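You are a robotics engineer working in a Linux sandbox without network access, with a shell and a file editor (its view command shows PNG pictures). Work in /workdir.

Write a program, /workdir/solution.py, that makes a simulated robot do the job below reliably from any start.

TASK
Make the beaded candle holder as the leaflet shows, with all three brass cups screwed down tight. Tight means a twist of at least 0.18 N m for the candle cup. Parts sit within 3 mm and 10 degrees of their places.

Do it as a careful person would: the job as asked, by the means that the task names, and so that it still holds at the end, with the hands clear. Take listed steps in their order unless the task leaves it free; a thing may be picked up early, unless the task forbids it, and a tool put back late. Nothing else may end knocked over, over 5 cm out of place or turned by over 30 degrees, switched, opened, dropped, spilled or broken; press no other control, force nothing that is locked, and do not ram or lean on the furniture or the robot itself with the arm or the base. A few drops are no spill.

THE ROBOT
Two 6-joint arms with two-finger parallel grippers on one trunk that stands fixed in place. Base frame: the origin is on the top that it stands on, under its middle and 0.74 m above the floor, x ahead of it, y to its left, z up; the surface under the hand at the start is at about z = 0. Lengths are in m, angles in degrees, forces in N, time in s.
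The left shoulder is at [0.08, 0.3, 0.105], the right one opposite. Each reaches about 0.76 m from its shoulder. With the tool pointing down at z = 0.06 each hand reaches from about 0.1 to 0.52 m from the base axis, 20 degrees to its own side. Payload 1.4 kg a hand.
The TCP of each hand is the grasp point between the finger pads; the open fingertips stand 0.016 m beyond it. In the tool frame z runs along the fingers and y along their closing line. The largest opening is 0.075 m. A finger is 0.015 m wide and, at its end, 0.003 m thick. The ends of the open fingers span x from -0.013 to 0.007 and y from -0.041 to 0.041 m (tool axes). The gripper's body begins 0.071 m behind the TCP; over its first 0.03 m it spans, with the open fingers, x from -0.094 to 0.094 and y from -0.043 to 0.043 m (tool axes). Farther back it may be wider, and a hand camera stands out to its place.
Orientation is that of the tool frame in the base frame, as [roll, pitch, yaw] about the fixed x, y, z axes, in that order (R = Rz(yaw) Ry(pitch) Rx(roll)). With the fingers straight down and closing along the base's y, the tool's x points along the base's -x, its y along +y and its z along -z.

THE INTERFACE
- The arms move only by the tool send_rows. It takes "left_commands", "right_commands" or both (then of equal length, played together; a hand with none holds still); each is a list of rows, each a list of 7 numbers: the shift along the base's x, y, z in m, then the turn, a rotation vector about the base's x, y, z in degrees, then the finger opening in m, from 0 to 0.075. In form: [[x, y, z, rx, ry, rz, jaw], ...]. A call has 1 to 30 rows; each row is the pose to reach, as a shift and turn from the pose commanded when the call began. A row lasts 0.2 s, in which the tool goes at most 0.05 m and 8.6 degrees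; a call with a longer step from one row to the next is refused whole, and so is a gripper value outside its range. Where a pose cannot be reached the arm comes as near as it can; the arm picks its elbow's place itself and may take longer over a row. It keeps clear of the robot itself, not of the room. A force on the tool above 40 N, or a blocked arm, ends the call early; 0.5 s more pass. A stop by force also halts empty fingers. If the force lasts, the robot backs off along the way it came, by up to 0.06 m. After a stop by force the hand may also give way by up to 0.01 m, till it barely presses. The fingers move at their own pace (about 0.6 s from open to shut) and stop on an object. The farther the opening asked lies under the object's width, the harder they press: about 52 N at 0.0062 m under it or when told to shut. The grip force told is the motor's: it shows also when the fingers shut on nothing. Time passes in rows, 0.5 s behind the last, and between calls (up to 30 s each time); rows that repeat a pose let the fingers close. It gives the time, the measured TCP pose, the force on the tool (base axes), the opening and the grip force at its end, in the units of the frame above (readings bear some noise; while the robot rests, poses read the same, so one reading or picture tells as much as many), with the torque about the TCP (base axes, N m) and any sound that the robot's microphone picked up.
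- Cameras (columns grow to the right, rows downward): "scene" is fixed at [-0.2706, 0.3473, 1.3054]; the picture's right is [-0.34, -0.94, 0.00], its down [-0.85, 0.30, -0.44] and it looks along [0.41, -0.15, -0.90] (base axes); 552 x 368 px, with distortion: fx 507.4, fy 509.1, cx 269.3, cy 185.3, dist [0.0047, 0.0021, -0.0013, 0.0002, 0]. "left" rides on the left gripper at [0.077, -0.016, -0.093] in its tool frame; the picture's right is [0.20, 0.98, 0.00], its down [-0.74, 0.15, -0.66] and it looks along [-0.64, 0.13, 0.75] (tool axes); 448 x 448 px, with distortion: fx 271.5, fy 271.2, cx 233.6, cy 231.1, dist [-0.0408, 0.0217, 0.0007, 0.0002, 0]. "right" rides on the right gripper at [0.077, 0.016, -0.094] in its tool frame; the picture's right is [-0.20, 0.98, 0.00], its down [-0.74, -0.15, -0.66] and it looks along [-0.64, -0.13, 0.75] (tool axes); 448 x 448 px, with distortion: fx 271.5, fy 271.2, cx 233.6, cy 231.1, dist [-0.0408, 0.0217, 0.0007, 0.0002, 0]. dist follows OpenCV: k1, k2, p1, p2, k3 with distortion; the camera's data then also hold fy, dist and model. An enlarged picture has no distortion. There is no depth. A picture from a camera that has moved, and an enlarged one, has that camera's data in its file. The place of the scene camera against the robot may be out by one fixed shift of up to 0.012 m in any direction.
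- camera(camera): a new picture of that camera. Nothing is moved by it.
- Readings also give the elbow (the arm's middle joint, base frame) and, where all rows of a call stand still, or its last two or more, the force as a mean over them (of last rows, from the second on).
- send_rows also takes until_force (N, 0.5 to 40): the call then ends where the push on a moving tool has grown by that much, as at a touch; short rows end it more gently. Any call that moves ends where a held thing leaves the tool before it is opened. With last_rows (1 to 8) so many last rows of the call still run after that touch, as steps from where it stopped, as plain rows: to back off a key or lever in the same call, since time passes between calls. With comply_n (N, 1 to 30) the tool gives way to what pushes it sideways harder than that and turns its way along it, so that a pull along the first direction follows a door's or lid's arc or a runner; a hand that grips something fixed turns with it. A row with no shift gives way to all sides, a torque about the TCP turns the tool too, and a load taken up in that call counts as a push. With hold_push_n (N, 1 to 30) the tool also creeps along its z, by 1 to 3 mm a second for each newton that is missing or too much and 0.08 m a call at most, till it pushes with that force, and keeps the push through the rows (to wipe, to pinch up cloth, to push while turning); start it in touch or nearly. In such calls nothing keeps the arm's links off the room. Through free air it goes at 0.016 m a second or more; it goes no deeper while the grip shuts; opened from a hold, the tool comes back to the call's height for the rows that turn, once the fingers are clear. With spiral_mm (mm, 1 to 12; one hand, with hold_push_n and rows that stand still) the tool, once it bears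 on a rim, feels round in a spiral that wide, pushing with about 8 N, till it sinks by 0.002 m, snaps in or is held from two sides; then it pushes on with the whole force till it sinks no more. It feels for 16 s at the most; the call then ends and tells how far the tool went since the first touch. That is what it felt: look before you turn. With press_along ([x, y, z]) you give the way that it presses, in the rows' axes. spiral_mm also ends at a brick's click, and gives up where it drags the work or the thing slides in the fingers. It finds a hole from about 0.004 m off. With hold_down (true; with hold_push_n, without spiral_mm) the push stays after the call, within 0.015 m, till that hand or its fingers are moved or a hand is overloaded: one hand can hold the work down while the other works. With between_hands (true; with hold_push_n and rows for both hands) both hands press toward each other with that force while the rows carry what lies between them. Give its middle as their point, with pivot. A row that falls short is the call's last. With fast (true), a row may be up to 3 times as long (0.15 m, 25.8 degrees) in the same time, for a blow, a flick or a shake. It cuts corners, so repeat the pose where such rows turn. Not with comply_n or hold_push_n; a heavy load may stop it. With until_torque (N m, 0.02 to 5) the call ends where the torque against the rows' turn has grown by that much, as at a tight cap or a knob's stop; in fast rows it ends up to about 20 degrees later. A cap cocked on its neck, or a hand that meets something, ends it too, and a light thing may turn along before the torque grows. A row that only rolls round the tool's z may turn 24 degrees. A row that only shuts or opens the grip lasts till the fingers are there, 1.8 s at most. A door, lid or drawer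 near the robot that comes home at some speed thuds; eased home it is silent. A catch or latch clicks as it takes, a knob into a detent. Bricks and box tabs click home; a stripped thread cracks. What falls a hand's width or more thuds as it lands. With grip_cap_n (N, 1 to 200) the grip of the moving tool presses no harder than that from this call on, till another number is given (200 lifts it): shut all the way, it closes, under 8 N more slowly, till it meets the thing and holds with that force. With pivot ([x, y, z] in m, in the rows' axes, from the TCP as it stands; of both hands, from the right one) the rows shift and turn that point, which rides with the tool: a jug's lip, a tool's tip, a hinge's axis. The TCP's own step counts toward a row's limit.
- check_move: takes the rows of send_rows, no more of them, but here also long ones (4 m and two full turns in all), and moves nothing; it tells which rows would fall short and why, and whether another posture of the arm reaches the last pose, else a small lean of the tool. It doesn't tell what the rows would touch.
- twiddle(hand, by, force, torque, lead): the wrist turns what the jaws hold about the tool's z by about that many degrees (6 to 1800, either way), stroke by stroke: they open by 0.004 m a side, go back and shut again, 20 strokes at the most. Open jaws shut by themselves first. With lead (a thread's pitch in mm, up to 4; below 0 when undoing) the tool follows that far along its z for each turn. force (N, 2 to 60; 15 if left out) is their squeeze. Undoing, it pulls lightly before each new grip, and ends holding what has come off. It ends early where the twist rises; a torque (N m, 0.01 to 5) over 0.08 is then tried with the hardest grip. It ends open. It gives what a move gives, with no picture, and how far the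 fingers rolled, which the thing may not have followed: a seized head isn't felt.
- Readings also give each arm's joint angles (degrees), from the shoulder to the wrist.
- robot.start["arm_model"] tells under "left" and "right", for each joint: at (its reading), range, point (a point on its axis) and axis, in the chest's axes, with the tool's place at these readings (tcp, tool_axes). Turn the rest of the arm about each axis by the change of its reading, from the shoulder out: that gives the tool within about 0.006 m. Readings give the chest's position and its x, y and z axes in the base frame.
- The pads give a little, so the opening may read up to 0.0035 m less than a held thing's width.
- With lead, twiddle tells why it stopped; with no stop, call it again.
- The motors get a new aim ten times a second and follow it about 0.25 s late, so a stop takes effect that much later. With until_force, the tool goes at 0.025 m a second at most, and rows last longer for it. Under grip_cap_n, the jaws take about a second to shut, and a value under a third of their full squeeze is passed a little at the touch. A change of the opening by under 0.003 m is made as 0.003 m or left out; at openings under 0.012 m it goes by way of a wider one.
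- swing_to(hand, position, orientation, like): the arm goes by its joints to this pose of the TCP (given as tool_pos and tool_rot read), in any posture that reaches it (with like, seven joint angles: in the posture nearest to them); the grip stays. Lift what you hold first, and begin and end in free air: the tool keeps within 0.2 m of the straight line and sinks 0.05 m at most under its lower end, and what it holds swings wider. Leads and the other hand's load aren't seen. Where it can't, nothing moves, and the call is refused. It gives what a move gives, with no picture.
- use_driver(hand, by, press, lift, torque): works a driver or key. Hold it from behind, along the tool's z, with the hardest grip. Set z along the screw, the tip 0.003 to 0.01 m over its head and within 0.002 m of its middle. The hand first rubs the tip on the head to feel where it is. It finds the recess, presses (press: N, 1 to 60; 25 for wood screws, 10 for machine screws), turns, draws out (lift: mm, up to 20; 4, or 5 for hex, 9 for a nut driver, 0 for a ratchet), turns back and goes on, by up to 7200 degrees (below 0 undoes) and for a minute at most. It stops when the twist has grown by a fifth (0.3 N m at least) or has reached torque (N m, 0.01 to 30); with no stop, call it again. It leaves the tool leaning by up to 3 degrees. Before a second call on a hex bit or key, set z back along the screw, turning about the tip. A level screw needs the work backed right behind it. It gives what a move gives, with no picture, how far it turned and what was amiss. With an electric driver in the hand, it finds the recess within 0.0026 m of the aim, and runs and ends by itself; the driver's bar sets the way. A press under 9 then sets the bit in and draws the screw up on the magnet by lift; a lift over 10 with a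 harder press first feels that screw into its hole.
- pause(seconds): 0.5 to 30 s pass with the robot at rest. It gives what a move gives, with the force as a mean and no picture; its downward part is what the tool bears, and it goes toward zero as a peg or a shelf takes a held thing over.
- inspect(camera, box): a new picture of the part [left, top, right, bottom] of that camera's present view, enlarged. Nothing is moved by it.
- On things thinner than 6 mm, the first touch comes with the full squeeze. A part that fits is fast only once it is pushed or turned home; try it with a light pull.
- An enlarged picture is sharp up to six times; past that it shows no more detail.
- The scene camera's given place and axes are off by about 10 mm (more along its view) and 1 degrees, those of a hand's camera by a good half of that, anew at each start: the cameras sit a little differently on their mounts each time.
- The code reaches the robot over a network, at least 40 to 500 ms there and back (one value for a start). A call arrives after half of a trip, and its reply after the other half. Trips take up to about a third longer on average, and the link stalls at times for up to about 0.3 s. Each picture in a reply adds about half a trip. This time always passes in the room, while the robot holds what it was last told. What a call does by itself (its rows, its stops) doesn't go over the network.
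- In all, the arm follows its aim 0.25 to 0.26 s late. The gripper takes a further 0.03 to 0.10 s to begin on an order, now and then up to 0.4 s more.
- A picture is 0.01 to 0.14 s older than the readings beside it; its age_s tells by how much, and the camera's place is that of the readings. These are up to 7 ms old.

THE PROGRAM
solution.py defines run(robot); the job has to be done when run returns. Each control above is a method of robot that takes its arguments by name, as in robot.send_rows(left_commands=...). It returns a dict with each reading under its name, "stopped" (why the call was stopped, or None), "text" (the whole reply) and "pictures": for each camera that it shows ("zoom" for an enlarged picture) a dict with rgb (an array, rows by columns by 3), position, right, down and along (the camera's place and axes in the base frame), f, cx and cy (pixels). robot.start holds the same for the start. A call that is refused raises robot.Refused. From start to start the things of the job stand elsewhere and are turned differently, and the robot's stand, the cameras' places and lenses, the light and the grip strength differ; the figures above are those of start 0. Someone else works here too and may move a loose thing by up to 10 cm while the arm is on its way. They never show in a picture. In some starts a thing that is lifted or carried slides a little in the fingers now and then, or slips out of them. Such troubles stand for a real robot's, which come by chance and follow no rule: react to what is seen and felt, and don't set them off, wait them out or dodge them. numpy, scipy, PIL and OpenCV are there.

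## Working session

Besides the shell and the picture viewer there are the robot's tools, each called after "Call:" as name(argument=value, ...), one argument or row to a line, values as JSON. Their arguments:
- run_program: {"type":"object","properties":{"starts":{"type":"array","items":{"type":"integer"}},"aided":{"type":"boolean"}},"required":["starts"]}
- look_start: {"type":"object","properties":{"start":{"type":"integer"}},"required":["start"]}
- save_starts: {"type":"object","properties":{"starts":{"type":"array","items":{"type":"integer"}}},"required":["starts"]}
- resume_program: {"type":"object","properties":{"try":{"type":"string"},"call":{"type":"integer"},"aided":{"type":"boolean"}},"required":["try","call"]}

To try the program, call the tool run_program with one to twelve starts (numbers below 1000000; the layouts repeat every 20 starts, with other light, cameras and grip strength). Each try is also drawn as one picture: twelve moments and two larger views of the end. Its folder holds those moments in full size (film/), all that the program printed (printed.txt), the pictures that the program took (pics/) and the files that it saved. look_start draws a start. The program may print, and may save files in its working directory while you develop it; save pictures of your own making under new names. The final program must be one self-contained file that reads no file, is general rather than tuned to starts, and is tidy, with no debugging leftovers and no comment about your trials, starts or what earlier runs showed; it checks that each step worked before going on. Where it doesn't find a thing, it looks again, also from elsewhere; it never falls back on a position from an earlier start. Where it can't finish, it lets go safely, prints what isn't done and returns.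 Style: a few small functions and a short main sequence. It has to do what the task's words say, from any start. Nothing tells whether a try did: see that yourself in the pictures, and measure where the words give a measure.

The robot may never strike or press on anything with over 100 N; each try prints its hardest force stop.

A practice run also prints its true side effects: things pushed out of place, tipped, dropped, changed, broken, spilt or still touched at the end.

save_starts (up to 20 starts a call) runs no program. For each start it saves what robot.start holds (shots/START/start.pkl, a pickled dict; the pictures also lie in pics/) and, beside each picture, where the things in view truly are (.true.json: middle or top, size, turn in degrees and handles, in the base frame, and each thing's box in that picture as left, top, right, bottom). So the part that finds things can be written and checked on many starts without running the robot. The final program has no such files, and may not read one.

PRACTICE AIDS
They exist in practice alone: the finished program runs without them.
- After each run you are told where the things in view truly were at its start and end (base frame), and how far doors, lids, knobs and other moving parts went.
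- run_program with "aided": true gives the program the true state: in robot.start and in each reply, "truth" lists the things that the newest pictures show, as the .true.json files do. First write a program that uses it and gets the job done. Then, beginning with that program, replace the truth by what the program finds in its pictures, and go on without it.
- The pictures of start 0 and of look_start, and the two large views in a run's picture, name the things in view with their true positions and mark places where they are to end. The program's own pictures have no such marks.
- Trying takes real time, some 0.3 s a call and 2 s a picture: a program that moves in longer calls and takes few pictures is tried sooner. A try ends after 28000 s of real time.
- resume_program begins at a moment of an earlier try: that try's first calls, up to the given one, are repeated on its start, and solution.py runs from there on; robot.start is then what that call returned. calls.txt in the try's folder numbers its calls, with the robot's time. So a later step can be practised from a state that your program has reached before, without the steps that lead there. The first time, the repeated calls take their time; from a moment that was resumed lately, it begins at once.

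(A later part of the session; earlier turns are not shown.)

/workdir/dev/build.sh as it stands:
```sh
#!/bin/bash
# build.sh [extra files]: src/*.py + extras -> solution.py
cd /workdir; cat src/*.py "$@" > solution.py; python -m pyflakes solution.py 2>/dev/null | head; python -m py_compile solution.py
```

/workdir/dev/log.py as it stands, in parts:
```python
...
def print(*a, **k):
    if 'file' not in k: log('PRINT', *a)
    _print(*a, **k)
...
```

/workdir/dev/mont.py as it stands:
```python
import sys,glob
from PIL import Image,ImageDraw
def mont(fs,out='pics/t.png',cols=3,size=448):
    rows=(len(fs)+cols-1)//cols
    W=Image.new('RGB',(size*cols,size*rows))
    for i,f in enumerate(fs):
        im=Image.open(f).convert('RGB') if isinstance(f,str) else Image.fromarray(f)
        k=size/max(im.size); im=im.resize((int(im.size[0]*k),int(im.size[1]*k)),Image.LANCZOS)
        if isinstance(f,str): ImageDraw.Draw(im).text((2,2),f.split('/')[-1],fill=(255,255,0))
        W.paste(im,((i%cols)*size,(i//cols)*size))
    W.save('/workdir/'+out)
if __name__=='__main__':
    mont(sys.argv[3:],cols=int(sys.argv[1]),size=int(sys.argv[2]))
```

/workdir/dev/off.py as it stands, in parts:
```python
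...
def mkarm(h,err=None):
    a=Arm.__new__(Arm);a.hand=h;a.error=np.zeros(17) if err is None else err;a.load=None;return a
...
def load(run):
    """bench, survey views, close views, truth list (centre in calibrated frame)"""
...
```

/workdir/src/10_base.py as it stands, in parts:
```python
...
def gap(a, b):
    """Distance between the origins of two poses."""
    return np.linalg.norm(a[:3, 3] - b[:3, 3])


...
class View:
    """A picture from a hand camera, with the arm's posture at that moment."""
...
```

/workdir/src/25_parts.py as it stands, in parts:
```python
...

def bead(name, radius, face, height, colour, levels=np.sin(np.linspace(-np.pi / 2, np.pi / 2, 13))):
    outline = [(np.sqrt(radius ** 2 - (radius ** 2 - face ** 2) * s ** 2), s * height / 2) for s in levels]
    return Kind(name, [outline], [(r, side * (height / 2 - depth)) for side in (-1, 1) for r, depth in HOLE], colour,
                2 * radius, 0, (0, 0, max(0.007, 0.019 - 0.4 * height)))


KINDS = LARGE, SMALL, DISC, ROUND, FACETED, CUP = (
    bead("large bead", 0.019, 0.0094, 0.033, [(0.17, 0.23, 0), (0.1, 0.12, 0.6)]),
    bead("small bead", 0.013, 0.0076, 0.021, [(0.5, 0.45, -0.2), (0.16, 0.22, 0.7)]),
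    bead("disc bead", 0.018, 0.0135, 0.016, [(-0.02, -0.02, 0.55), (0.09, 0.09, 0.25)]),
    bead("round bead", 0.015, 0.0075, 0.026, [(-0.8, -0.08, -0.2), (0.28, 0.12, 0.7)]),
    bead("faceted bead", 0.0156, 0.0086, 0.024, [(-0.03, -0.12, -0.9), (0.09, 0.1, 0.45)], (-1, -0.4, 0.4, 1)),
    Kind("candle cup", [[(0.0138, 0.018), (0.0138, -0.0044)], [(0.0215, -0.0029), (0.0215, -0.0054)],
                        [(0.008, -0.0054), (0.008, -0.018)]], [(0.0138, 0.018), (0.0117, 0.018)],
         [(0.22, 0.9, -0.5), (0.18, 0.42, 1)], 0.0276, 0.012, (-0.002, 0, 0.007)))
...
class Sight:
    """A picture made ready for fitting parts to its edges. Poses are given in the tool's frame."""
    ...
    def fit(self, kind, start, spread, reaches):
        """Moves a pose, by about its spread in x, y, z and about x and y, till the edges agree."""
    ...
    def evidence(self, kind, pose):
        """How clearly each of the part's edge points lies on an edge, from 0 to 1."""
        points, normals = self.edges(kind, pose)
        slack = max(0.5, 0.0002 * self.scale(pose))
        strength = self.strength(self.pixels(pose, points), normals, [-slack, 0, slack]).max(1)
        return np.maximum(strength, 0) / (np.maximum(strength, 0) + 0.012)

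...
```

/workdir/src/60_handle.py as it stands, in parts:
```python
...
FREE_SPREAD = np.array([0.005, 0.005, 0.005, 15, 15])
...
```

```bash
cd /workdir && cat src/40_survey.py src/50_plan.py src/60_handle.py
```

```text
# ---------------------------------------------------------------- looking round

# Swing, reach, height and lean of the hand for pictures that cover the table; the last shows a plain stretch.
LOOKOUTS = {"left": [(swing, 0.2, 0.24, 21) for swing in (45, 10, -25, -55)]
            + [(swing, 0.15, 0.165, 3) for swing in (-70, -35, 0, 35, 70)],
            "right": [(swing, 0.2, 0.24, 21) for swing in (10, 40, 65)]
            + [(swing, 0.15, 0.165, 3) for swing in (70, 40, 10)]}
SITE_SPREAD = np.array([0.004, 0.004, 0.003, 0.5, 0.5, 1.5])


def sweep(arm, pose):
    """Moves between poses that are above everything on the table."""
    arm.go(arm.arc(arm.joints(), arm.joints_for(pose)))


def look_from(arm, poses):
    views = []
    for pose in poses:
        sweep(arm, pose)
        views.append(arm.look())
    return views


def rise(arm):
    """Lifts the hand straight off the table, then draws it in."""
    out = arm.pose()[:3, 3] - arm.base()[:3, 3]
    arm.glide(arm.polar(bearing(out), min(np.hypot(*out[:2]) - 0.01, 0.38), 0.2, 22))
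    sweep(arm, arm.polar(bearing(out), *REST[arm.hand][1:]))


def poses_facing(arm, spot):
    """Varied poses from which the hand's camera sees a spot on the table."""
    out = spot - SHOULDER[arm.hand]
    for swing, back, height, twist in ((0, 0.09, 0.21, 0), (-32, 0.05, 0.22, 0), (32, 0.05, 0.22, 0),
                                       (15, 0.14, 0.19, -20), (-15, 0.14, 0.19, 20), (0, 0.03, 0.24, 15)):
        reach = np.clip(np.hypot(*out[:2]) - back, 0.17, 0.36)
        place = arm.polar(np.clip(bearing(out) + swing, -62, 62), reach, height, 0)[:3, 3]
        heading = bearing(spot - place + unit(out) * 0.1) + twist
        for lean in range(8, 45, 3):
            q = arm.joints_for(shift(place) @ attitude(heading, lean))
            if joint_room(q) > 2 and abs(q[0]) < 68 and SIDE[arm.hand] * place[1] > -0.12:
                yield arm.pose_at(q)
                break


def list_parts(bench, views):
    """Notes the loose parts: of each kind, as many of the clearest patches as are not on the rods yet."""
    bench.loose, wanted = [], [kind for kind, _ in ORDER]
    for kind in sum(bench.stacks, []):
        wanted.remove(kind)
    for clearness, kind, place in spot_parts(bench, views):
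        if kind in wanted and clearness > 0.2:
            wanted.remove(kind)
            bench.loose.append(Part(kind, shift(place + Z * kind.height / 2)))


def survey(bench):
    """Looks all over the table with both hands, calibrates them and notes where everything is."""
    views, tips, foot = [], [], None
    for arm in bench.arms:
        rise(arm)
    for arm in bench.arms:
        views += look_from(arm, [arm.polar(*lookout) for lookout in LOOKOUTS[arm.hand]])
        tips += fingertip_marks(arm)
        foot = spot_foot(views) if foot is None else foot
        if foot is None:
            raise Trouble("the foot is not to be seen")
        views += look_from(arm, poses_facing(arm, np.array([*foot[:2], FOOT_TOP])))
        sweep(arm, arm.polar(*REST[arm.hand]))
    bench.foot, bench.board, count, misfit = calibrate(bench.arms, views, tips, foot)
    log("calibrated", len(views), len(tips), count, misfit)
    bench.leaflet = spot_leaflet(bench, views)
    list_parts(bench, views)


def site_marks(bench, sight, pose, reach):
    """Finds, within a reach in pixels, the rods, the parts on them and what these leave to be seen of the foot."""
    view, mask = sight.view, sight.view.open_sight()
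    found = [rod_marks(view, pose, reach, [bench.stack_top(rod) for rod in range(len(RODS))])]
    for part in sorted(bench.stacked(), key=lambda part: gap(pose @ part.pose, view.camera())):
        if abs(view.project(apply(pose, part.pose[:3, 3])) - view.middle).max() < view.middle.max() * 1.1:
            seen = inverse(view.tool()) @ pose @ part.pose
            found.append(sight.marks(part.kind, seen, 0.6 * reach / sight.scale(seen)).within(mask))
            found[-1].points = apply(part.pose, found[-1].points)
            cover(view, mask, apply(pose @ part.pose, part.kind.points * 1.15))
    return found + [foot_marks(view, pose, reach).within(mask)]


def fit_site(bench, views, rod):
    """The foot's pose as it appears to one hand near a rod."""
    def moved(values):
        return bench.foot @ shift(middle + values[:3]) @ turn(values[3:]) @ shift(-middle)

    def misfit(values):
        pose, cameras = moved(values), {view: view.camera() for view in views}
        return np.concatenate([found.misfit(pose, cameras[found.view]) for found in marks])

    values, middle, sights = np.zeros(6), RODS[rod] * [1, 1, 0.5], [Sight(view) for view in views]
    for tolerance, reach in ((8, 14), (4, 7), (2, 3), (1.5, 2.5)):
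        marks = [found for sight in sights for found in site_marks(bench, sight, moved(values), reach)]
        values = robust_fit(misfit, np.zeros(6), SITE_SPREAD, tolerance, begin=values, steps=3)
    log("  site", values[:3] * 1e3, values[3:], len(misfit(values)), (abs(misfit(values)) < 0.7).sum(), np.median(abs(misfit(values))), site=(marks, moved(values)))
    if (abs(misfit(values)) < 0.7).sum() < 25 * len(views):
        raise Trouble("the foot is not where it was")
    return moved(values)


def look_round(bench):
    """Looks all over the table again and notes where the foot is now. Returns the pictures."""
    views, facing = [], []
    for arm in bench.arms:
        travel(bench, arm, arm.polar(*REST[arm.hand]))
        views += look_from(arm, [arm.polar(*lookout) for lookout in LOOKOUTS[arm.hand]])
        facing += look_from(arm, list(poses_facing(arm, bench.foot[:3, 3] + Z * FOOT_TOP))[:3])
        sweep(arm, arm.polar(*REST[arm.hand]))
    place = spot_foot(views + facing, bearing(bench.foot[:3, 0]) + np.arange(-24, 25, 3))
    if place is None:
        raise Trouble("the foot is not to be seen")
    log("  foot", bench.foot[:3, 3] * 1e3, bearing(bench.foot[:3, 0]), place * [1e3, 1e3, 1])
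    bench.foot = level_pose(place)
    site = fit_site(bench, facing, MIDDLE)
    bench.foot = level_pose([*site[:2, 3], bearing(site[:3, 0])])
    log("  foot", bench.foot[:3, 3] * 1e3, bearing(bench.foot[:3, 0]))
    return views + facing


# ---------------------------------------------------------------- choosing grasps

HOVER, OVER_TIP, JAW_ROOM = 0.05, 0.006, 0.014
ROD_LEANS = (25, 30, 35, 40, 20)  # of the fingers to a part's axis, for putting it on a rod
GROUND_LEANS = (-20, 38)  # the least and the most with which the hand can stand a part down
TWISTS = np.arange(-60, 61, 10)


def merit(bench, arm, poses, hand, ignore=()):
    """1 where the arm has ample room at all these poses, 0 or less where it has too little."""
    postures = [arm.joints_for(pose) for pose in poses]
    worst = min(1, (min(map(joint_room, postures)) - 1) / 8)
    for q in postures:
        if worst > 0:
            to_things, to_ground = bench.clearance(arm, q, hand, ignore)
            worst = min(worst, (to_things - 0.002) / 0.012, (to_ground + 0.0005) / 0.0015)
    return worst


def best_of(choices):
    """The choice whose first entry is highest, or None where that is not above zero."""
    return max((choice for choice in choices if choice and choice[0] > 0), key=lambda choice: choice[0], default=None)


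def outward(arm, point):
    """Bearing of a point from the arm's base."""
    return bearing(point - arm.base()[:3, 3])


def twist_of(arm, pose):
    """How far the hand is turned from pointing away from the arm's base."""
    return angle_between(np.cross(pose[:3, 1], Z), (pose - arm.base())[:3, 3] * [1, 1, 0])


def lean_of(load):
    """The fingers' lean to the axis of a held part."""
    return np.degrees(np.arctan2(-load.pose[0, 2], -load.pose[2, 2]))


def alike(a, b, distance=0.02):
    return gap(a, b) < distance and np.linalg.norm(rotation_vector(a @ inverse(b))) < 25


def best_grasp(bench, part, arm, lean):
    """The merit and the tool's pose of the best grasp of a part with the fingers at a given lean to its axis."""
    hand, best = hand_spheres(arm, part.kind.grip_width + JAW_ROOM), (0, None)
    ends = [np.eye(4)] + [turn(X * 180)] * (part.kind is not CUP)
    poses = [part.pose @ end @ turn(Z * heading) @ part.kind.grip(lean) for end in ends for heading in range(0, 360, 10)]
    ranked = [((1 - twist_of(arm, pose) / 300 - abs(pose[2, 1])) * 0.6 ** sum(alike(pose, old) for old in bench.tried), pose)
              for pose in poses if abs(pose[2, 1]) < 0.26 and pose[2, 2] < -0.6]
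    for ease, pose in sorted(ranked, key=lambda entry: -entry[0]):
        if ease > best[0]:
            room = merit(bench, arm, [pose, shift(Z * 0.02) @ pose, shift(Z * HOVER) @ pose], hand, [part])
            best = best_of([best, (room * ease, pose)]) or best
    return best


def on_rod(foot, rod, height, heading, back=0):
    """Pose of a part whose middle is at a height over a rod's tip, or drawn back from there."""
    return foot @ shift(RODS[rod] + Z * height) @ turn(Z * heading) @ shift(X * -back)


def seat_height(bench, rod, kind):
    """Height over a rod's tip of the middle of the next part in its place."""
    return bench.stack_top(rod) + kind.height / 2 - RODS[rod, 2]


def waiting(foot, rod, kind, heading):
    """Pose of a part that is held a little before and above a rod, where the camera sees both."""
    return on_rod(foot, rod, kind.height / 2 + 0.02, heading, 0.03) @ turn(Y * -8)


def best_headings(bench, arm, rod, load):
    """The merit, and the least and greatest heading, for putting a held part on a rod. A cup needs a wide range."""
    kind, hand, grip = load.kind, hand_spheres(arm, load.kind.grip_width + JAW_ROOM), inverse(load.pose)
    headings = outward(arm, apply(bench.foot, RODS[rod])) + TWISTS
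    low = max(seat_height(bench, rod, kind), -0.025)
    rooms = [merit(bench, arm, [on_rod(bench.foot, rod, height, heading) @ grip
                                for height in (kind.height / 2 + OVER_TIP, low)], hand, [rod]) for heading in headings]
    choices = []
    for first, last in itertools.combinations_with_replacement(range(len(headings)), 2):
        if (kind is CUP) == (last > first) and (first + last) % 2 == 0:
            ease = min(rooms[first:last + 1]) * (1 - abs(TWISTS[first] + TWISTS[last]) / 600)
            choices.append((ease * ((last - first) / 12 if kind is CUP else 1), headings[first], headings[last]))
    for ease, first, last in sorted(choices, reverse=True):
        if ease > 0 and merit(bench, arm, [waiting(bench.foot, rod, kind, (first + last) / 2) @ grip], hand) > 0.1:
            return ease, first, last
    return 0, None, None


def rod_options(bench, kind, rod):
    """The arms and leans with which a kind of part can be put on a rod: merit, arm, lean, the best first."""
    options = [(best_headings(bench, arm, rod, Part(kind, inverse(kind.grip(lean))))[0] * (1 - abs(lean - 26) / 100),
                arm, lean) for arm in bench.arms for lean in ROD_LEANS]
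    options.sort(key=lambda option: -option[0])
    return [option for option in options if option[0] > 0.4 * max(options[0][0], 0)]


def direct_plan(bench, part, options):
    """The merit, arm and tool pose of the best grasp from which a part can go straight to its rod."""
    best = None
    for ease, arm, lean in options:
        if not best or ease > best[0]:
            room, pose = best_grasp(bench, part, arm, lean)
            best = best_of([best, (ease * room * (room > 0.2), arm, pose)])
    return best


def detour_plan(bench, part):
    """The same for a grasp from which it can be stood upright somewhere else."""
    best = None
    for lean, arm in itertools.product((15, 0, 30, -10, -20, 40, -30, 50, -40, 60, -50, 70, -60, 80, -70), bench.arms):
        ease = 1 - abs(lean - 15) / 400 - abs(lean - np.clip(lean, *GROUND_LEANS)) / 70
        if not best or ease > best[0]:
            room, pose = best_grasp(bench, part, arm, lean)
            best = best_of([best, (ease * room, arm, pose)])
    return best


def free_spots(bench, near):
    """Level places with nothing round them, those nearest to a point first."""
    spots = np.insert(PLAN[50:220:10, 90:450:10].reshape(-1, 2), 2, 0, axis=1)
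    spots[:, 2] = bench.ground(spots)
    level = np.all([bench.ground(spots + aside) == spots[:, 2] for aside in rings([(0.028, 0)], 8)], axis=0)
    spots = spots[level & (bench.distance(spots + Z * 0.01) > 0.04)]
    return spots[np.linalg.norm(spots - near, axis=1).argsort()]


def standing_plan(bench, arm, options):
    """The tool's pose for standing the held part down, if possible where it can be taken straight to its rod."""
    kind, lean = arm.load.kind, np.clip(lean_of(arm.load), *GROUND_LEANS)
    hand, choices = hand_spheres(arm, kind.grip_width + JAW_ROOM), []
    for spot in free_spots(bench, arm.pose()[:3, 3]):
        for twist in (0, 30, -30, 60, -60):
            pose = attitude(outward(arm, spot) + twist, lean)
            pose[:3, 3] = spot - [*(pose @ arm.load.pose)[:2, 3], apply(pose, arm.load.points())[:, 2].min()]
            if merit(bench, arm, [shift(Z * 0.004) @ pose, shift(Z * HOVER) @ pose], hand) > 0.7:
                onward = direct_plan(bench, Part(kind, shift(spot + Z * kind.height / 2)), options)
                choices.append((0.01 + (onward[0] / options[0][0] if onward else 0), pose))
                break
        if choices and (choices[-1][0] > 0.7 or not options):
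            break
    if not choices:
        raise Trouble("there is no free spot within reach")
    return best_of(choices)[1]


# ---------------------------------------------------------------- picking up and standing down

GRIP_FORCE = 20
CLEAR_SHARE = 0.6  # of a part's edges must show for it to count as seen
FREE_SPREAD = np.array([0.005, 0.005, 0.005, 15, 15])


def find_part(arm, kind, point, span, turns):
    """Takes a close look at a point. Returns the pose of a part of that kind there, or None."""
    tool = arm.pose()
    sight = Sight(arm.close_up(apply(inverse(tool), point), 2 * (kind.bulk + span) + 0.012))
    pose, share = sight.search(kind, [inverse(tool) @ shift(point) @ way for way in turns], span, FREE_SPREAD)
    log("  find", kind.name, (apply(tool, pose[:3, 3]) - point) * 1e3, tilt_of(tool @ pose), share, show=(sight, kind, pose))
    return tool @ pose if share > CLEAR_SHARE else None


def locate(bench, arm, part):
    """Updates a loose part's pose from close by. Returns how much too high this arm places it."""
    pose = find_part(arm, part.kind, part.pose[:3, 3], 0.016, all_turns(part.kind))
    if pose is not None:
        points = Part(part.kind, pose).points()
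        too_high = (points[:, 2] - bench.ground(points)).min()
        if abs(too_high) < 0.02:
            too_high = np.clip(too_high, -0.002, 0.006)
            part.pose = shift(Z * -too_high) @ pose
            return too_high
    raise Trouble(f"the {part.kind.name} is not where it was")


def check_grip(arm):
    if abs(arm.opening() + 0.002 - arm.load.kind.grip_width) > 0.005:
        raise Trouble(f"the {arm.load.kind.name} is not in the fingers")


def look_at_load(arm):
    """Measures how the held part sits in the fingers."""
    check_grip(arm)
    kind, before = arm.load.kind, arm.load.pose
    sight = Sight(arm.close_up(before[:3, 3], 2 * kind.bulk + 0.025))
    guesses = [before @ turn([x, y, 0]) for x in (0, -12, 12) for y in (0, -12, 12, -24, 24)]
    pose, share = sight.search(kind, guesses, 0.009, np.array([0.002, 0.002, 0.002, 10, 10]))
    if share < CLEAR_SHARE:
        pose, share = sight.search(kind, [before @ way for way in all_turns(kind)], 0.012, FREE_SPREAD)
    log("  load", pose[:3, 3] * 1e3, (pose - before)[:3, 3] * 1e3, angle_between(pose[:3, 2], before[:3, 2]), share,
        arm.opening(), show=(sight, kind, pose))
    if share < CLEAR_SHARE:
        raise Trouble(f"the {kind.name} is not clearly seen in the fingers")
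    if kind is not CUP and pose[:3, 2] @ [-0.3, 0, -1] < 0:
        pose = pose @ turn(X * 180)
    arm.load = Part(kind, pose @ turn(Z * (bearing(pose[1, :3]) - 90)))


def let_go(arm):
    arm.set_jaw(min(arm.load.kind.grip_width + JAW_ROOM, WIDE))
    arm.load = None


def grasp_plan(bench, part, options):
    """The arm and the tool's pose for picking a part up, or None."""
    plan = direct_plan(bench, part, options) or detour_plan(bench, part)
    return plan and plan[1:]


def hover(bench, arm, part, grasp):
    """Brings the open hand over a grasp and looks at the part. Returns how much too high this arm places it."""
    arm.set_jaw(part.kind.grip_width + JAW_ROOM)
    travel(bench, arm, shift(Z * HOVER) @ grasp)
    return locate(bench, arm, part)


def pick_up(bench, part, options):
    """Goes over a part, looks, and lifts it with the best grasp. Returns the arm."""
    plan = grasp_plan(bench, part, options) or grasp_plan(bench, Part(part.kind, shift(Z * 0.05) @ part.pose), options)
    try:
        if plan:
            looked, too_high = plan[0], hover(bench, plan[0], part, plan[1])
            plan = grasp_plan(bench, part, options)
        if not plan:
            raise Trouble(f"the {part.kind.name} cannot be grasped")
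        (arm, grasp), before = plan, part.pose
        if arm is not looked or not alike(arm.pose(), grasp, HOVER + 0.02):
            too_high = hover(bench, arm, part, grasp)
            grasp = shift((part.pose - before)[:3, 3]) @ grasp
        log("pick", part.kind.name, arm.hand, part.pose[:3, 3] * 1e3, too_high * 1e3, np.degrees(np.arccos(-grasp[2, 2])), twist_of(arm, grasp))
        take(bench, arm, part, grasp, too_high)
        return arm
    finally:
        bench.tried += [plan[1]] if plan else []


def take(bench, arm, part, grasp, too_high):
    held, grasp = inverse(grasp) @ part.pose, shift(Z * too_high) @ grasp
    arm.glide(shift(Z * 0.03) @ grasp)
    arm.settle(shift(Z * 0.03) @ grasp, 0.0015)
    arm.glide(shift(Z * 0.003) @ grasp, 0.007)
    arm.settle(shift(Z * 0.003) @ grasp, 0.001, 2)
    arm.lower(grasp)
    arm.set_jaw(0, GRIP_FORCE)
    bench.loose.remove(part)
    arm.load = Part(part.kind, held)
    check_grip(arm)
    arm.lift(HOVER)
    look_at_load(arm)


def stand_down(bench, arm, options):
    """Stands the held part on a free spot, as nearly upright as the grasp allows."""
    pose, kind = standing_plan(bench, arm, options), arm.load.kind
    travel(bench, arm, shift(Z * HOVER) @ pose)
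    check_grip(arm)
    arm.glide(shift(Z * 0.012) @ pose, 0.008)
    arm.settle(shift(Z * 0.012) @ pose, 0.001, 2)
    arm.lower(shift(Z * 0.0015) @ pose)
    place = (arm.pose() @ arm.load.pose)[:3, 3]
    log("stand", place * 1e3, tilt_of(arm.pose() @ arm.load.pose))
    let_go(arm)
    arm.lift(HOVER)
    bench.loose.append(Part(kind, shift([*place[:2], bench.ground(place) + kind.height / 2])))
    return bench.loose[-1]


def fetch(bench, kind, rod):
    """Gets a part of a kind into a hand that can put it on a rod, by way of the table if need be."""
    options = rod_options(bench, kind, rod)
    parts = [part for part in bench.loose if part.kind is kind]
    if not parts:
        raise Trouble(f"no {kind.name} is to be seen")
    part = max(parts, key=lambda part: (direct_plan(bench, part, options) or [0])[0]
               - gap(part.pose, bench.foot @ shift(RODS[rod] * 5)) / 2)
    for _ in range(4):
        arm = pick_up(bench, part, options)
        if fit_for_rod(bench, arm, rod):
            return arm
        part = stand_down(bench, arm, options)
    raise Trouble(f"no good grasp of the {kind.name} was found")


def fit_for_rod(bench, arm, rod):
    """Whether the held part can go on a rod as it sits in the fingers."""
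    return 10 < lean_of(arm.load) < 48 and abs(arm.load.pose[1, 2]) < 0.3 \
        and best_headings(bench, arm, rod, arm.load)[0] > 0.08
```

```bash
cd /workdir && cat src/70_assemble.py src/80_main.py; for f in dev/wrap.py dev/log.py dev/fast.py dev/sum.py; do echo "#### $f"; cat $f; done
```

```text
# ---------------------------------------------------------------- putting parts on the rods

SECOND_TRIES = [(0, 0), (0.002, 0), (-0.002, 0), (0.004, 0), (-0.004, 0), (0, 0.002), (0, -0.002)]


def stand_by(bench, arm, rod, load):
    """Brings the hand before a rod. Returns its heading and a picture from there."""
    ease, least, most = best_headings(bench, arm, rod, load)
    if ease <= 0:
        raise Trouble("the rod is out of reach")
    travel(bench, arm, waiting(bench.foot, rod, load.kind, (least + most) / 2) @ inverse(load.pose))
    return (least + most) / 2, arm.look()


def hole_at(arm, site, rod):
    """Where the lower end of the held part's hole is, from a rod's tip."""
    return apply(inverse(site) @ arm.pose() @ arm.load.pose, Z * -arm.load.kind.height / 2) - RODS[rod]


def align(bench, arm, rod, heading, view, aside):
    """Brings the held part just over a rod's tip. Returns the foot's pose as seen from there."""
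    def goal(site, over):
        return on_rod(site, rod, arm.load.kind.height / 2 + over, heading) @ shift([*aside, 0]) @ inverse(arm.load.pose)

    first = fit_site(bench, [view], rod)
    arm.glide(goal(first, OVER_TIP + 0.004), 0.008)
    arm.settle(goal(first, OVER_TIP), 0.001, 2)
    near = arm.look()
    site = fit_site(bench, [near], rod)
    look_at_load(arm)
    log("  est", *[hole_at(arm, s, rod) * 1e3 for s in (bench.foot, first, site, fit_site(bench, [view, near], rod))], heading, truth=(arm, rod))
    arm.settle(goal(site, 0.004), 0.0006, 4)
    log("  aligned", hole_at(arm, site, rod) * 1e3, truth=(arm, rod))
    return site


def push_on(arm, site, rod, depth, enough):
    """Lowers the held part's hole to a depth under a rod's tip. Where it is held up, it is pushed on in small
    circles, for its chamfer to find the tip. Then the push is eased."""
    pressed = 0
    for radius in (0, 0.002):
        start, way = arm.pose(), depth + hole_at(arm, site, rod)[2]
        if way > depth - enough - 0.001:
            turns = np.linspace(0, 4 * np.pi, 17 if radius else 8)[1:]
            path = [[radius * np.cos(a), radius * np.sin(a), -way * a / turns[-1]] for a in turns] + [Z * -way]
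            arm.play([arm.joints_for(shift(step) @ start) for step in path], until_force=25)
            pressed += way - (start - arm.pose())[2, 3]
            log("  push", hole_at(arm, site, rod) * 1e3, pressed * 1e3, arm.force(), truth=(arm, rod))
    if pressed > 0.005:
        arm.lift(pressed - 0.004)


def put_on(bench, arm, rod):
    """Sets the held part's hole onto a rod. Returns the foot's pose as seen from there."""
    depth, enough = (0.008, 0.003) if arm.load.kind is CUP else (0.01, 0.0055)
    for aside in SECOND_TRIES:
        heading, view = stand_by(bench, arm, rod, arm.load)
        look_at_load(arm)
        if not fit_for_rod(bench, arm, rod):
            break
        site = align(bench, arm, rod, heading, view, aside)
        upright = arm.load.pose[:3, 2]
        push_on(arm, site, rod, depth, enough)
        look_at_load(arm)
        hole = hole_at(arm, site, rod)
        log("  bottom", hole * 1e3, truth=(arm, rod))
        if hole[2] < -enough and np.hypot(*hole[:2]) < 0.005 and angle_between(upright, arm.load.pose[:3, 2]) < 14:
            return site
        arm.lift(0.03)
        look_at_load(arm)
    raise Trouble(f"the {arm.load.kind.name} does not go onto the rod")


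def slide_down(bench, arm, rod):
    """Takes a bead that is on a rod as far down as the hand can go."""
    kind, start, drop = arm.load.kind, arm.pose(), 0
    to_seat = (start @ arm.load.pose)[2, 3] - bench.stack_top(rod) - kind.height / 2 - 0.003
    hand = hand_spheres(arm, kind.grip_width + JAW_ROOM)
    for further in np.linspace(0, max(to_seat, 0), 25):
        if merit(bench, arm, [shift(Z * -further) @ start], hand, [rod]) < 0.15:
            break
        drop = further
    log("  slide", drop * 1e3, to_seat * 1e3)
    arm.lower(shift(Z * -drop) @ start, 0.004)


def find_on_rod(bench, kind, rod):
    """Looks for a part on top of a rod's stack, from up to three sides.
    Returns the arm, its lean, the foot's pose and the part's height over the tip, or None."""
    options = rod_options(bench, kind, rod)
    _, arm, lean = min(options, key=lambda option: gap(option[1].pose(), bench.foot) // 0.35)
    arm.set_jaw(0.06)
    heading, view = stand_by(bench, arm, rod, Part(kind, inverse(kind.grip(lean))))
    for aside in (0, 25, -25):
        if aside:
            travel(bench, arm, waiting(bench.foot, rod, kind, heading + aside) @ turn(Y * -5) @ kind.grip(lean))
            view = arm.look()
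        site = fit_site(bench, [view], rod)
        seat = on_rod(site, rod, seat_height(bench, rod, kind), heading)
        pose = find_part(arm, kind, seat[:3, 3], 0.008, [np.eye(4)])
        if pose is not None and np.hypot(*(pose - seat)[:2, 3]) < 0.006 and -0.005 < (pose - seat)[2, 3] < 0.008:
            log("SEEN", kind.name, rod, (pose - seat)[:3, 3] * 1e3)
            return arm, lean, site, (pose - seat)[2, 3]


# ---------------------------------------------------------------- screwing

CUP_CAUGHT, CUP_SEATED = 0.013, 0.009  # heights of a cup's middle over the tip at the thread's two ends
TURN_FORCE, TIGHTENING_FORCES = 24, (55, 65, 75)
SEATED_TORQUE, TIGHT_TORQUE = 0.13, 0.28


class Strokes:
    """A hand that turns the cup on a rod clockwise, from its first to its last heading and again."""

    def __init__(self, bench, arm, rod, site):
        self.arm, self.rod, self.site, self.turned = arm, rod, site, 0
        _, self.last, self.first = best_headings(bench, arm, rod, arm.load)
        if self.first is None:
            raise Trouble("there is no room to turn the cup")

    def heading(self):
        return self.last + (bearing((self.arm.pose() @ self.arm.load.pose)[:3, 1]) - self.last + 30) % 360 - 120

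    def pose(self, heading):
        height = max(CUP_CAUGHT - self.turned / 360e3, CUP_SEATED)
        return on_rod(self.site, self.rod, height, heading) @ inverse(self.arm.load.pose)

    def swing(self, end, **options):
        start = self.heading()
        headings = [*np.linspace(start, end, int(abs(end - start) / 6) + 2)[1:], end]
        return self.arm.play([self.arm.joints_for(self.pose(heading)) for heading in headings], **options)

    def go_back(self):
        self.arm.set_jaw(CUP.grip_width + 0.01)
        self.swing(self.first)
        self.arm.settle(self.pose(self.first), 0.001, 2)

    def regrip(self, force):
        self.go_back()
        self.arm.set_jaw(0, force)
        check_grip(self.arm)

    def stroke(self):
        """Tells whether the stroke met resistance."""
        start, stopped = self.heading(), self.swing(self.last, until_torque=SEATED_TORQUE)
        self.turned += start - self.heading()
        log("  stroke", self.turned, np.array(self.arm.reply[self.arm.hand + "_moment"]) * 100, self.arm.force(), self.arm.opening(), (self.arm.pose() - self.pose(self.heading()))[:3, 3] * 1e3, (stopped or "")[:50], truth=(self.arm, self.rod))
        return bool(stopped)

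    def twists(self, steps, friction=np.inf):
        """Turns on in small steps, at most till the cup is tight. Gives the twist read after each."""
        found = []
        while len(found) < steps and not tight(found, friction):
            self.swing(self.first - 3 * (len(found) + 1))
            found.append(self.arm.reply[self.arm.hand + "_moment"][2])
            log("   step", found[-1], self.heading(), self.arm.force(), self.arm.opening(), truth=(self.arm, self.rod))
        log("  twists", friction, np.array(found) * 100, truth=(self.arm, self.rod))
        return found


def tight(twists, friction):
    return len(twists) > 2 and np.mean(twists[-3:]) - friction > TIGHT_TORQUE \
        or len(twists) > 0 and twists[-1] - friction > TIGHT_TORQUE + 0.15


def screw_down(bench, arm, rod, site):
    """Turns the held cup down its thread and tightens it."""
    strokes, forces = Strokes(bench, arm, rod, site), list(TIGHTENING_FORCES)
    seated = strokes.stroke()
    strokes.go_back()
    friction = np.median(strokes.twists(7))
    for _ in range(50):
        if seated or strokes.turned > 1700:
            strokes.regrip(forces[0])
            twists = strokes.twists(13, friction)
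            if tight(twists, friction):
                return
            seated = np.mean(twists[-6:]) - friction > SEATED_TORQUE
            forces = forces[1:] if seated else forces
        if not forces or strokes.turned > 2400:
            break
        if not seated:
            strokes.regrip(TURN_FORCE)
            seated = strokes.stroke()
    raise Trouble("the cup does not get tight")


def grip_on_rod(arm, lean, site, rod, height):
    """Takes hold again of a cup that is on a rod at a height over its place."""
    grasp = on_rod(site, rod, CUP_SEATED + height, bearing(arm.pose()[:3, 1]) - 90) @ CUP.grip(lean)
    arm.glide(shift(Z * 0.03) @ grasp, 0.008)
    arm.glide(grasp, 0.005)
    arm.settle(grasp, 0.001)
    arm.set_jaw(0, TURN_FORCE)
    arm.load = Part(CUP, inverse(CUP.grip(lean)))


# ---------------------------------------------------------------- the job

ATTEMPTS = 8


def clear_hands(bench):
    """Lifts the hands out of the work and stands down what they still hold."""
    for arm in bench.arms:
        arm.lift(np.clip(0.21 - arm.pose()[2, 3], 0, 0.05))
        if arm.load and arm.opening() < 0.012:
            let_go(arm)
        if arm.load:
            stand_down(bench, arm, [])


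def finish(bench, arm, rod, site):
    """Takes a held part that is on a rod to its place. Whatever happens, the hand lets go and withdraws."""
    start = arm.pose()
    try:
        if arm.load.kind is CUP:
            screw_down(bench, arm, rod, site)
        else:
            slide_down(bench, arm, rod)
    finally:
        let_go(arm)
        arm.lift((start - arm.pose())[2, 3] + 0.028)


def attempt(bench, kind, rod, after_trouble):
    """Gets a part to its place and looks whether it is there. After trouble it begins by taking stock."""
    there = None
    if after_trouble:
        clear_hands(bench)
        list_parts(bench, look_round(bench))
        there = find_on_rod(bench, kind, rod)
    if not there:
        arm = fetch(bench, kind, rod)
        finish(bench, arm, rod, put_on(bench, arm, rod))
    elif kind is CUP:
        arm, lean, site, height = there
        grip_on_rod(arm, lean, site, rod, height)
        finish(bench, arm, rod, site)
    there = find_on_rod(bench, kind, rod)
    if not there or there[-1] > 0.004:
        raise Trouble(f"the {kind.name} is not in its place")


def add_part(bench, kind, rod):
    log("STEP", kind.name, rod, state=bench)
    bench.tried = []
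    for count in range(ATTEMPTS):
        try:
            attempt(bench, kind, rod, after_trouble=count > 0)
            bench.stacks[rod].append(kind)
            return
        except Trouble as trouble:
            print("Trouble:", trouble)
    raise Trouble(f"the {kind.name} could not be put on")


def run(robot):
    bench = Bench(robot)
    try:
        survey(bench)
        for kind, rod in ORDER:
            add_part(bench, kind, rod)
        for arm in bench.arms:
            travel(bench, arm, arm.polar(*REST[arm.hand]))
    except Trouble as trouble:
        print("Not done:", trouble)
#### dev/wrap.py


# ======== development only
import pickle, os, time
np.set_printoptions(precision=4, suppress=True, linewidth=170)
class Counted:
    def __init__(s, robot, n=0): s.r, s.n, s.start, s.Refused, s.truth, s.last = robot, n, robot.start, robot.Refused, robot.start.get('truth'), robot.start
    def __getattr__(s, name):
        def call(**k):
            s.n += 1
            r = getattr(s.r, name)(**k)
            if r.get('truth'): s.truth = r['truth']
            s.last = r
            return r
        return call
def dump_views(views, name='views.pkl'):
    pickle.dump([dict(v.__dict__, arm=v.arm.hand, error=v.arm.error, rgb=v.rgb.astype('u1')) for v in views], open(name, 'wb'))
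#### dev/log.py


_R = None; _T = {}
def _fmt(x):
    if isinstance(x, np.ndarray): return '[' + ' '.join('%.1f' % v for v in x.ravel()) + ']'
    if isinstance(x, (float, np.floating)): return '%.4f' % x if abs(x) < .1 else '%.2f' % x
    return str(x)
_LOG = open('log.txt', 'w')
def log(*a, show=None, site=None, truth=None, state=None, short=None):
    a = list(a)
    if short is not None:
        a = [l[:200] for l in short.split('\n') if 'short' in l or 'reach' in l or 'sound' in l or 'heard' in l]
        if not a: return
    if state is not None: save_state(state)
    if show:
        s, k, p = show; im = np.ascontiguousarray(s.view.rgb.astype('u1'))
        for u in s.pixels(p, s.edges(k, p)[0]):
            if abs(u).max() < 3e3: cv2.circle(im, (int(u[0] * 16), int(u[1] * 16)), 16, (255, 0, 0), -1, cv2.LINE_AA, 4)
        cv2.imwrite(f'fit_{_R.n:04d}.jpg', im[..., ::-1])
        pickle.dump((dict(s.view.__dict__, arm=s.view.arm.hand, error=s.view.arm.error, load=None, rgb=cv2.imencode('.png', s.view.rgb.astype('u1'))[1]), k.name, p), open(f'fit_{_R.n:04d}.pkl', 'wb'))
    if site:
        marks, p = site; v = marks[-1].view; im = np.ascontiguousarray(v.rgb.astype('u1'))
        for m in marks:
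            if m.view is v:
                for u, e in zip(m.pixels, m.misfit(p, v.camera())):
                    cv2.circle(im, (int(u[0] * 16), int(u[1] * 16)), 16, (255, 0, 0) if abs(e) > 1.2 else (0, 0, 255), -1, cv2.LINE_AA, 4)
        cv2.imwrite(f'site_{_R.n:04d}.jpg', im[..., ::-1])
    if truth and _R.truth:
        arm, rod = truth
        for t in _R.truth:
            if t['name'] == 'slate foot': _T['foot'] = t
        L = [t for t in _R.truth if arm.load and t['name'] == arm.load.kind.name]
        if L and 'foot' in _T:
            f = _T['foot']; tip = apply(level_pose([*f['centre'][:2], f['yaw'] + 90]), RODS[rod])
            t = min(L, key=lambda t: np.linalg.norm(t['centre'] - tip))
            a += ['TRUE', (t['centre'] - tip - Z * arm.load.kind.height / 2) * 1e3, t['tilt'], t['yaw'], 'foot', np.array([*f['centre'][:2], f['yaw']]) * [1e3, 1e3, 1]]
    print(_R.n, *map(_fmt, a), file=_LOG, flush=True)
_print = print
def print(*a, **k):
    if 'file' not in k: log('PRINT', *a)
    _print(*a, **k)
def save_state(bench, extra=None):
    d = dict(bench.__dict__, arms=[{k: v for k, v in a.__dict__.items() if k not in ('robot', 'reply', 'wide_view')} for a in bench.arms])
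    d['wide'] = [dict(a.wide_view.__dict__, arm=None, rgb=np.zeros((448, 1))) for a in bench.arms]
    d['loose'] = [dict(p.__dict__, kind=p.kind.name) for p in bench.loose]
    d['stacks'] = [[k.name for k in s] for s in bench.stacks]
    pickle.dump((d, extra), open(f'state_{_R.n}.pkl', 'wb'))
def load_state(run, n):
    d, extra = pickle.load(open(f'/workdir/runs/{run}/state_{n}.pkl', 'rb'))
    bench = Bench.__new__(Bench); K = {k.name: k for k in KINDS}
    bench.__dict__.update(d); bench.arms = []
    for e, w in zip(d['arms'], d['wide']):
        a = Arm.__new__(Arm); a.__dict__.update(e, robot=_R, reply=_R.r.pause(seconds=.5))
        a.wide_view = View.__new__(View); a.wide_view.__dict__.update(w, arm=a); bench.arms.append(a)
    _R.n += 2
    bench.stacks = [[K[k] for k in s] for s in d['stacks']]
    bench.loose = [Part(K[p['kind']], p['pose']) for p in d['loose']]
    return bench
_run = run
def run(robot):
    global _R, Bench, survey, ORDER
    _R = Counted(robot)
    if robot.start['time_s'] > 1:
        name, n = open('/workdir/dev/resume.txt').read().split()
        _R.n = int(n); b = load_state(name, int(n)); _add = add_part; done = [sum(map(len, b.stacks))]
        def add(bench, kind, rod):
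            if done[0] > 0: done[0] -= 1
            else: _add(bench, kind, rod)
        globals().update(add_part=add, Bench=lambda r: b, survey=lambda b: None)
    _run(_R)
    log('END', _R.last.get('time_s'))
#### dev/fast.py


_screw, _find, _run2 = screw_down, find_on_rod, run
def screw_down(bench, arm, rod, site):
    if rod == _T['rod']: return _screw(bench, arm, rod, site)
    s = Strokes(bench, arm, rod, site); log('  range', s.first - s.last); s.stroke()
def find_on_rod(bench, kind, rod):
    t = _find(bench, kind, rod)
    return t and (*t[:3], t[3] - 0.004 * (kind is CUP and rod != _T['rod']))
def run(robot):
    _T['rod'] = int(robot.start['pictures']['scene']['rgb'].sum()) % 3
    _run2(robot)
#### dev/sum.py
import sys,glob,re
for d in sorted(sum((glob.glob(f'/workdir/runs/{a}*') for a in sys.argv[1:]),[]),key=lambda d:(d.split('/')[-1][:3],int(d.split('start')[1]))):
    try: L=open(d+'/log.txt').read().split('\n')
    except FileNotFoundError: print(d,'no log');continue
    out=[];turn=''
    for l in L:
        w=l.split()
        if len(w)<2: continue
        if w[1]=='calibrated': out.append('cal '+' '.join(w[2:]))
        elif w[1]=='STEP': out.append('\n  %s %s%s:'%(w[0],w[3][:3] if w[2]=='candle' else w[2][:3],w[-1]) if w[2]=='candle' or not any('\n' in o for o in out) else '| %s%s:'%(w[2][:3],w[-1]))
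        elif w[1]=='pick': out.append(w[4][0].upper()+'%.0f'%float(w[-2]))
        elif w[1]=='aligned':
            m=re.search(r'TRUE \[(\S+) (\S+) (\S+)\] (\d+)',l); out.append('a%.0f,%.0f/%s'%(float(m[1]),float(m[2]),m[4]) if m else 'a')
        elif w[1]=='stand': out.append('stand')
        elif w[1]=='PRINT': out.append('<<%s %s>>'%(w[0],' '.join(w[3:] if w[2]=='Trouble:' else w[2:])[:110]))
        elif w[1]=='stroke':
            turn=w[2]
            if 'stopped' in l: out.append('stop@%.0f'%float(turn))
        elif w[1]=='twists':
            v=[float(x) for x in re.search(r'\[(.*?)\]',l)[1].split()]
            out.append('f%.0f±%.0f'%(sorted(v)[len(v)//2],(max(v)-min(v))/2) if w[2]=='inf' else 't['+' '.join('%.0f'%x for x in v)+']')
        elif w[1]=='SEEN': out.append('h%.1f'%float(w[-1].strip('[]')))
        elif w[1]=='END': out.append('\n  END %s calls %s s'%(w[0],w[2]))
        elif w[1] in('left','right') or 'sound' in l or 'heard' in l: out.append('{%s}'%l[:120])
    print(d.split('/')[-1],*out)
```

```bash
cd /workdir && cat dev/t29.py dev/t28.py dev/t27.py dev/off.py; ls runs | tail -12
```

```text
# shape refit from saved fit pictures: mean radial residual along the profile
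exec(open('/workdir/dev/off.py').read())
K={k.name:k for k in KINDS};S={k:[] for k in K}
for f in sorted(glob.glob('runs/02[58]*/fit_*.pkl')):
    d,name,p=pickle.load(open(f,'rb'))
    if len(S[name])>=45: continue
    v=View.__new__(View);v.__dict__.update(d);v.arm=mkarm(d['arm'],d['error']);v.rgb=cv2.imdecode(d['rgb'],1).astype('f4')
    s=Sight(v);k=K[name]
    if s.evidence(k,p).mean()<.75: continue
    m=s.marks(k,p,.0007);S[name].append((m,p,s.mount,s.scale(p)))
for name,L in S.items():
    P=np.vstack([m.points for m,*_ in L]);E=np.concatenate([-m.misfit(p,c)/sc*1e3 for m,p,c,sc in L]);r=np.hypot(*P[:,:2].T)*1e3;z=P[:,2]*1e3
    if name!='candle cup': z=abs(z)
    key=np.round(np.column_stack([r/1.5,z/2]));o=[]
    for kk in np.unique(key,axis=0):
        i=(key==kk).all(1)
        if i.sum()>25: o.append('r%.1f z%.1f:%+.2f(%d)'%(r[i].mean(),z[i].mean(),np.median(E[i]),i.sum()))
    print(name,len(L),*o)
exec(open('/workdir/dev/off.py').read())
import os
for run in ('028_start1','028_start3','028_start0'):
    J=sorted(glob.glob(f'runs/{run}/pics/*.json'),key=lambda f:int(os.path.basename(f).split('_')[0]));out=[]
    for a,b in zip(J,J[1:]):
        if 'zoom' in b and ('left' in a or 'right' in a):
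            A,B=json.load(open(a)),json.load(open(b))
            if np.abs(np.array(A['position'])-B['position']).max()>2e-4: continue
            w=cv2.imread(a[:-4]+'png',0).astype('f4');z=cv2.imread(b[:-4]+'png',0).astype('f4')
            u,v=np.meshgrid(np.arange(z.shape[1]),np.arange(z.shape[0]))
            Rb=np.column_stack([B['right'],B['down'],B['along']]);Ra=np.column_stack([A['right'],A['down'],A['along']])
            d=np.dstack([(u-B['cx'])/B['f'],(v-B['cy'])/B.get('fy',B['f']),np.ones(u.shape)])@Rb.T@Ra
            V=View.__new__(View);V.focal=np.array([A['f'],A['fy']]);V.middle=np.array([A['cx'],A['cy']]);V.dist=np.array(A['dist'])
            p=V.project(d,np.eye(4)).astype('f4');W=cv2.remap(w,p[...,0],p[...,1],cv2.INTER_CUBIC)
            k=B['f']/A['f'];M=np.eye(2,3,dtype='f4');c=np.array(z.shape[::-1])/2
            try: cc,M=cv2.findTransformECC(blur(z,k*.7),W,M,cv2.MOTION_AFFINE,(3,60,1e-6),None,1)
            except Exception: continue
            out.append([*(M@[*c,1]-c)/k,(M[0,0]-1)*100,(M[1,1]-1)*100,k])
            if len(out)==12: break
    print(run,len(out),np.median(out,0),np.std(out,0))
print(A,B)
import sys,glob,re,pickle,numpy as np
from collections import defaultdict
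R=defaultdict(list)
vec=lambda s:np.array([float(x) for x in s.split()])
for d in sorted(sum((glob.glob(f'/workdir/runs/{a}*') for a in sys.argv[1:]),[])):
    st=pickle.load(open(sorted(glob.glob(d+'/state_*.pkl'))[0],'rb'))[0];foot=st['foot'][:2,3]
    row=[]
    for l in open(d+'/log.txt'):
        w=l.split()
        if len(w)<2: continue
        if w[1]=='STEP': kind=w[3] if w[2]=='candle' else w[2];rod=int(w[-1]);n=0
        if w[1]=='pick': hand=w[4];n=0
        if w[1] in('aligned','SEEN'):
            o=foot+[0,.09-.09*rod]-[.06,.3 if hand=='left' else -.3];o/=np.linalg.norm(o);M=np.array([o,[-o[1],o[0]]])
            V=[vec(x) for x in re.findall(r'\[(.*?)\]',l)]
        if w[1]=='aligned' and len(V)>1:
            n+=1
            if n==1: e=V[1]-V[0]-[0,0,6];e[:2]=M@e[:2];R[kind,'al'].append(e);row.append(f'{kind[:3]}{hand[0]}{rod}:{e[0]:.1f},{e[1]:.1f},{e[2]:.1f}')
        if w[1]=='SEEN': e=V[0];e[:2]=M@e[:2];R[kind,'seen'].append(e)
    print(d[-10:],*row)
for k in sorted(R,key=lambda k:k[::-1]): print(k,len(R[k]),np.mean(R[k],0).round(1),np.std(R[k],0).round(1))
"""offline helpers: exec src, rebuild views"""
import glob,pickle,sys,time,json
sys.path.insert(0,'/workdir/dev')
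from mont import mont
for f in sorted(glob.glob('/workdir/src/*.py')): exec(compile(open(f).read(),f,'exec'))
def log(*a,**k): pass
np.set_printoptions(precision=4,suppress=True,linewidth=170)
def mkarm(h,err=None):
    a=Arm.__new__(Arm);a.hand=h;a.error=np.zeros(17) if err is None else err;a.load=None;return a
def mkview(d,arms):
    v=View.__new__(View);v.__dict__.update(d);v.arm=arms[d['arm']];v.load=None;v.rgb=d['rgb'].astype('f4');return v
def dots(im,U,c=(255,0,0),k=1):
    for u in np.reshape(U,(-1,2)):
        if abs(u).max()<5e3: cv2.circle(im,(int(round(u[0]*16)),int(round(u[1]*16))),k*16,c,-1,cv2.LINE_AA,4)
def truth(s):
    L={}
    for c in('scene','left','right'):
        for t in json.load(open(f'/workdir/shots/{s%20}/pics/000_{c}.true.json'))['things']: L[t['name'],tuple(t['centre'])]=t
    return list(L.values())
def load(run):
    """bench, survey views, close views, truth list (centre in calibrated frame)"""
    f=sorted(glob.glob(f'/workdir/runs/{run}/state_*.pkl'),key=lambda f:int(f.split('_')[-1][:-4]))[0]
    d,T=pickle.load(open(f,'rb'));b=Bench.__new__(Bench);b.__dict__.update(d)
    arms={e['hand']:mkarm(e['hand'],e['error']) for e in d['arms']};b.arms=list(arms.values());b.loose=[]
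    V=[mkview(x,arms) for x in pickle.load(open(f'/workdir/runs/{run}/views.pkl','rb'))]
    try: C=[mkview(x,arms) for x in pickle.load(open(f'/workdir/runs/{run}/close.pkl','rb'))]
    except FileNotFoundError: C=[]
    tf=[t for t in T if t['name']=='slate foot'][0]['centre']
    for t in T: t['p']=apply(b.foot,np.array(t['centre'])-[tf[0],tf[1],0])
    return b,V,C,T
def u8(v): return np.ascontiguousarray(v.rgb.astype('u1'))
def state(run,n):
    d,_=pickle.load(open(f'/workdir/runs/{run}/state_{n}.pkl','rb'));b=Bench.__new__(Bench);b.__dict__.update(d);K={k.name:k for k in KINDS}
    b.arms=[mkarm(e['hand'],e['error']) for e in d['arms']];b.stacks=[[K[k] for k in s] for s in d['stacks']];b.loose=[Part(K[p['kind']],p['pose']) for p in d['loose']];b.tried=[]
    return b
020_start6
021_start6
022_start6
023_start6
024_start6
025_start6
026_start6
027_start6
028_start0
028_start1
028_start2
028_start3
```

```bash
cd /workdir && python - <<'E'
import re
s=open('src/25_parts.py').read()
s=s.replace('''def bead(name, radius, face, height, colour, levels=np.sin(np.linspace(-np.pi / 2, np.pi / 2, 13))):
    outline = [(np.sqrt(radius ** 2 - (radius ** 2 - face ** 2) * s ** 2), s * height / 2) for s in levels]
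''','''def bead(name, radius, face, height, colour, fullness=2, levels=np.sin(np.linspace(-np.pi / 2, np.pi / 2, 13))):
    outline = [(np.sqrt(radius ** 2 - (radius ** 2 - face ** 2) * abs(s) ** fullness), s * height / 2) for s in levels]
''')
s=s.replace('bead("large bead", 0.019,','bead("large bead", 0.0191,')
s=s.replace('bead("small bead", 0.013,','bead("small bead", 0.0129,')
s=s.replace('bead("disc bead", 0.018, 0.0135, 0.016, [(-0.02, -0.02, 0.55), (0.09, 0.09, 0.25)])','bead("disc bead", 0.0181, 0.0136, 0.016, [(-0.02, -0.02, 0.55), (0.09, 0.09, 0.25)], 2.6)')
s=s.replace('bead("faceted bead", 0.0156, 0.0086, 0.024, [(-0.03, -0.12, -0.9), (0.09, 0.1, 0.45)], (-1, -0.4, 0.4, 1))','bead("faceted bead", 0.0158, 0.0086, 0.024, [(-0.03, -0.12, -0.9), (0.09, 0.1, 0.45)], 2, (-1, -0.4, 0.4, 1))')
s=s.replace('[[(0.0138, 0.018), (0.0138, -0.0044)], [(0.0215, -0.0029), (0.0215, -0.0054)],\n                        [(0.008, -0.0054), (0.008, -0.018)]], [(0.0138, 0.018), (0.0117, 0.018)]','[[(0.0136, 0.018), (0.0135, -0.0042)], [(0.0214, -0.0029), (0.0214, -0.0054)],\n                        [(0.0082, -0.0054), (0.0082, -0.018)]], [(0.0136, 0.018), (0.0115, 0.018)]')
open('src/25_parts.py','w').write(s)
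E
cat > dev/t30.py <<'E'
exec(open('/workdir/dev/off.py').read())
K={k.name:k for k in KINDS};S={k:[] for k in K}
for f in sorted(glob.glob('runs/02[58]*/fit_*.pkl')):
    d,name,p=pickle.load(open(f,'rb'))
    if len(S[name])>=45: continue
    v=View.__new__(View);v.__dict__.update(d);v.arm=mkarm(d['arm'],d['error']);v.rgb=cv2.imdecode(d['rgb'],1).astype('f4')
    s=Sight(v);k=K[name];e0=s.evidence(k,p).mean()
    if e0<.7: continue
    q=s.fit(k,p,FREE_SPREAD,(.0008,.0006,.0005,.0005))
    S[name].append((gap(q,s.mount)/gap(p,s.mount),e0,s.evidence(k,q).mean()))
for n,L in S.items(): print(n,len(L),np.median(L,0),np.std(L,0))
E
python dev/t30.py
```

```text
large bead 45 [1.0016 0.8565 0.8573] [0.0037 0.0413 0.0375]
small bead 45 [0.9981 0.8857 0.8882] [0.0015 0.0367 0.0388]
disc bead 45 [1.0146 0.8498 0.8739] [0.0027 0.0503 0.0475]
round bead 45 [1.     0.9001 0.9003] [0.0001 0.0454 0.0454]
faceted bead 22 [1.0023 0.8737 0.8781] [0.002  0.0495 0.0453]
candle cup 45 [0.9955 0.856  0.8555] [0.0025 0.0297 0.0339]
```

```bash
cd /workdir && dev/build.sh dev/wrap.py dev/log.py dev/fast.py
```

```text
(no output)
```

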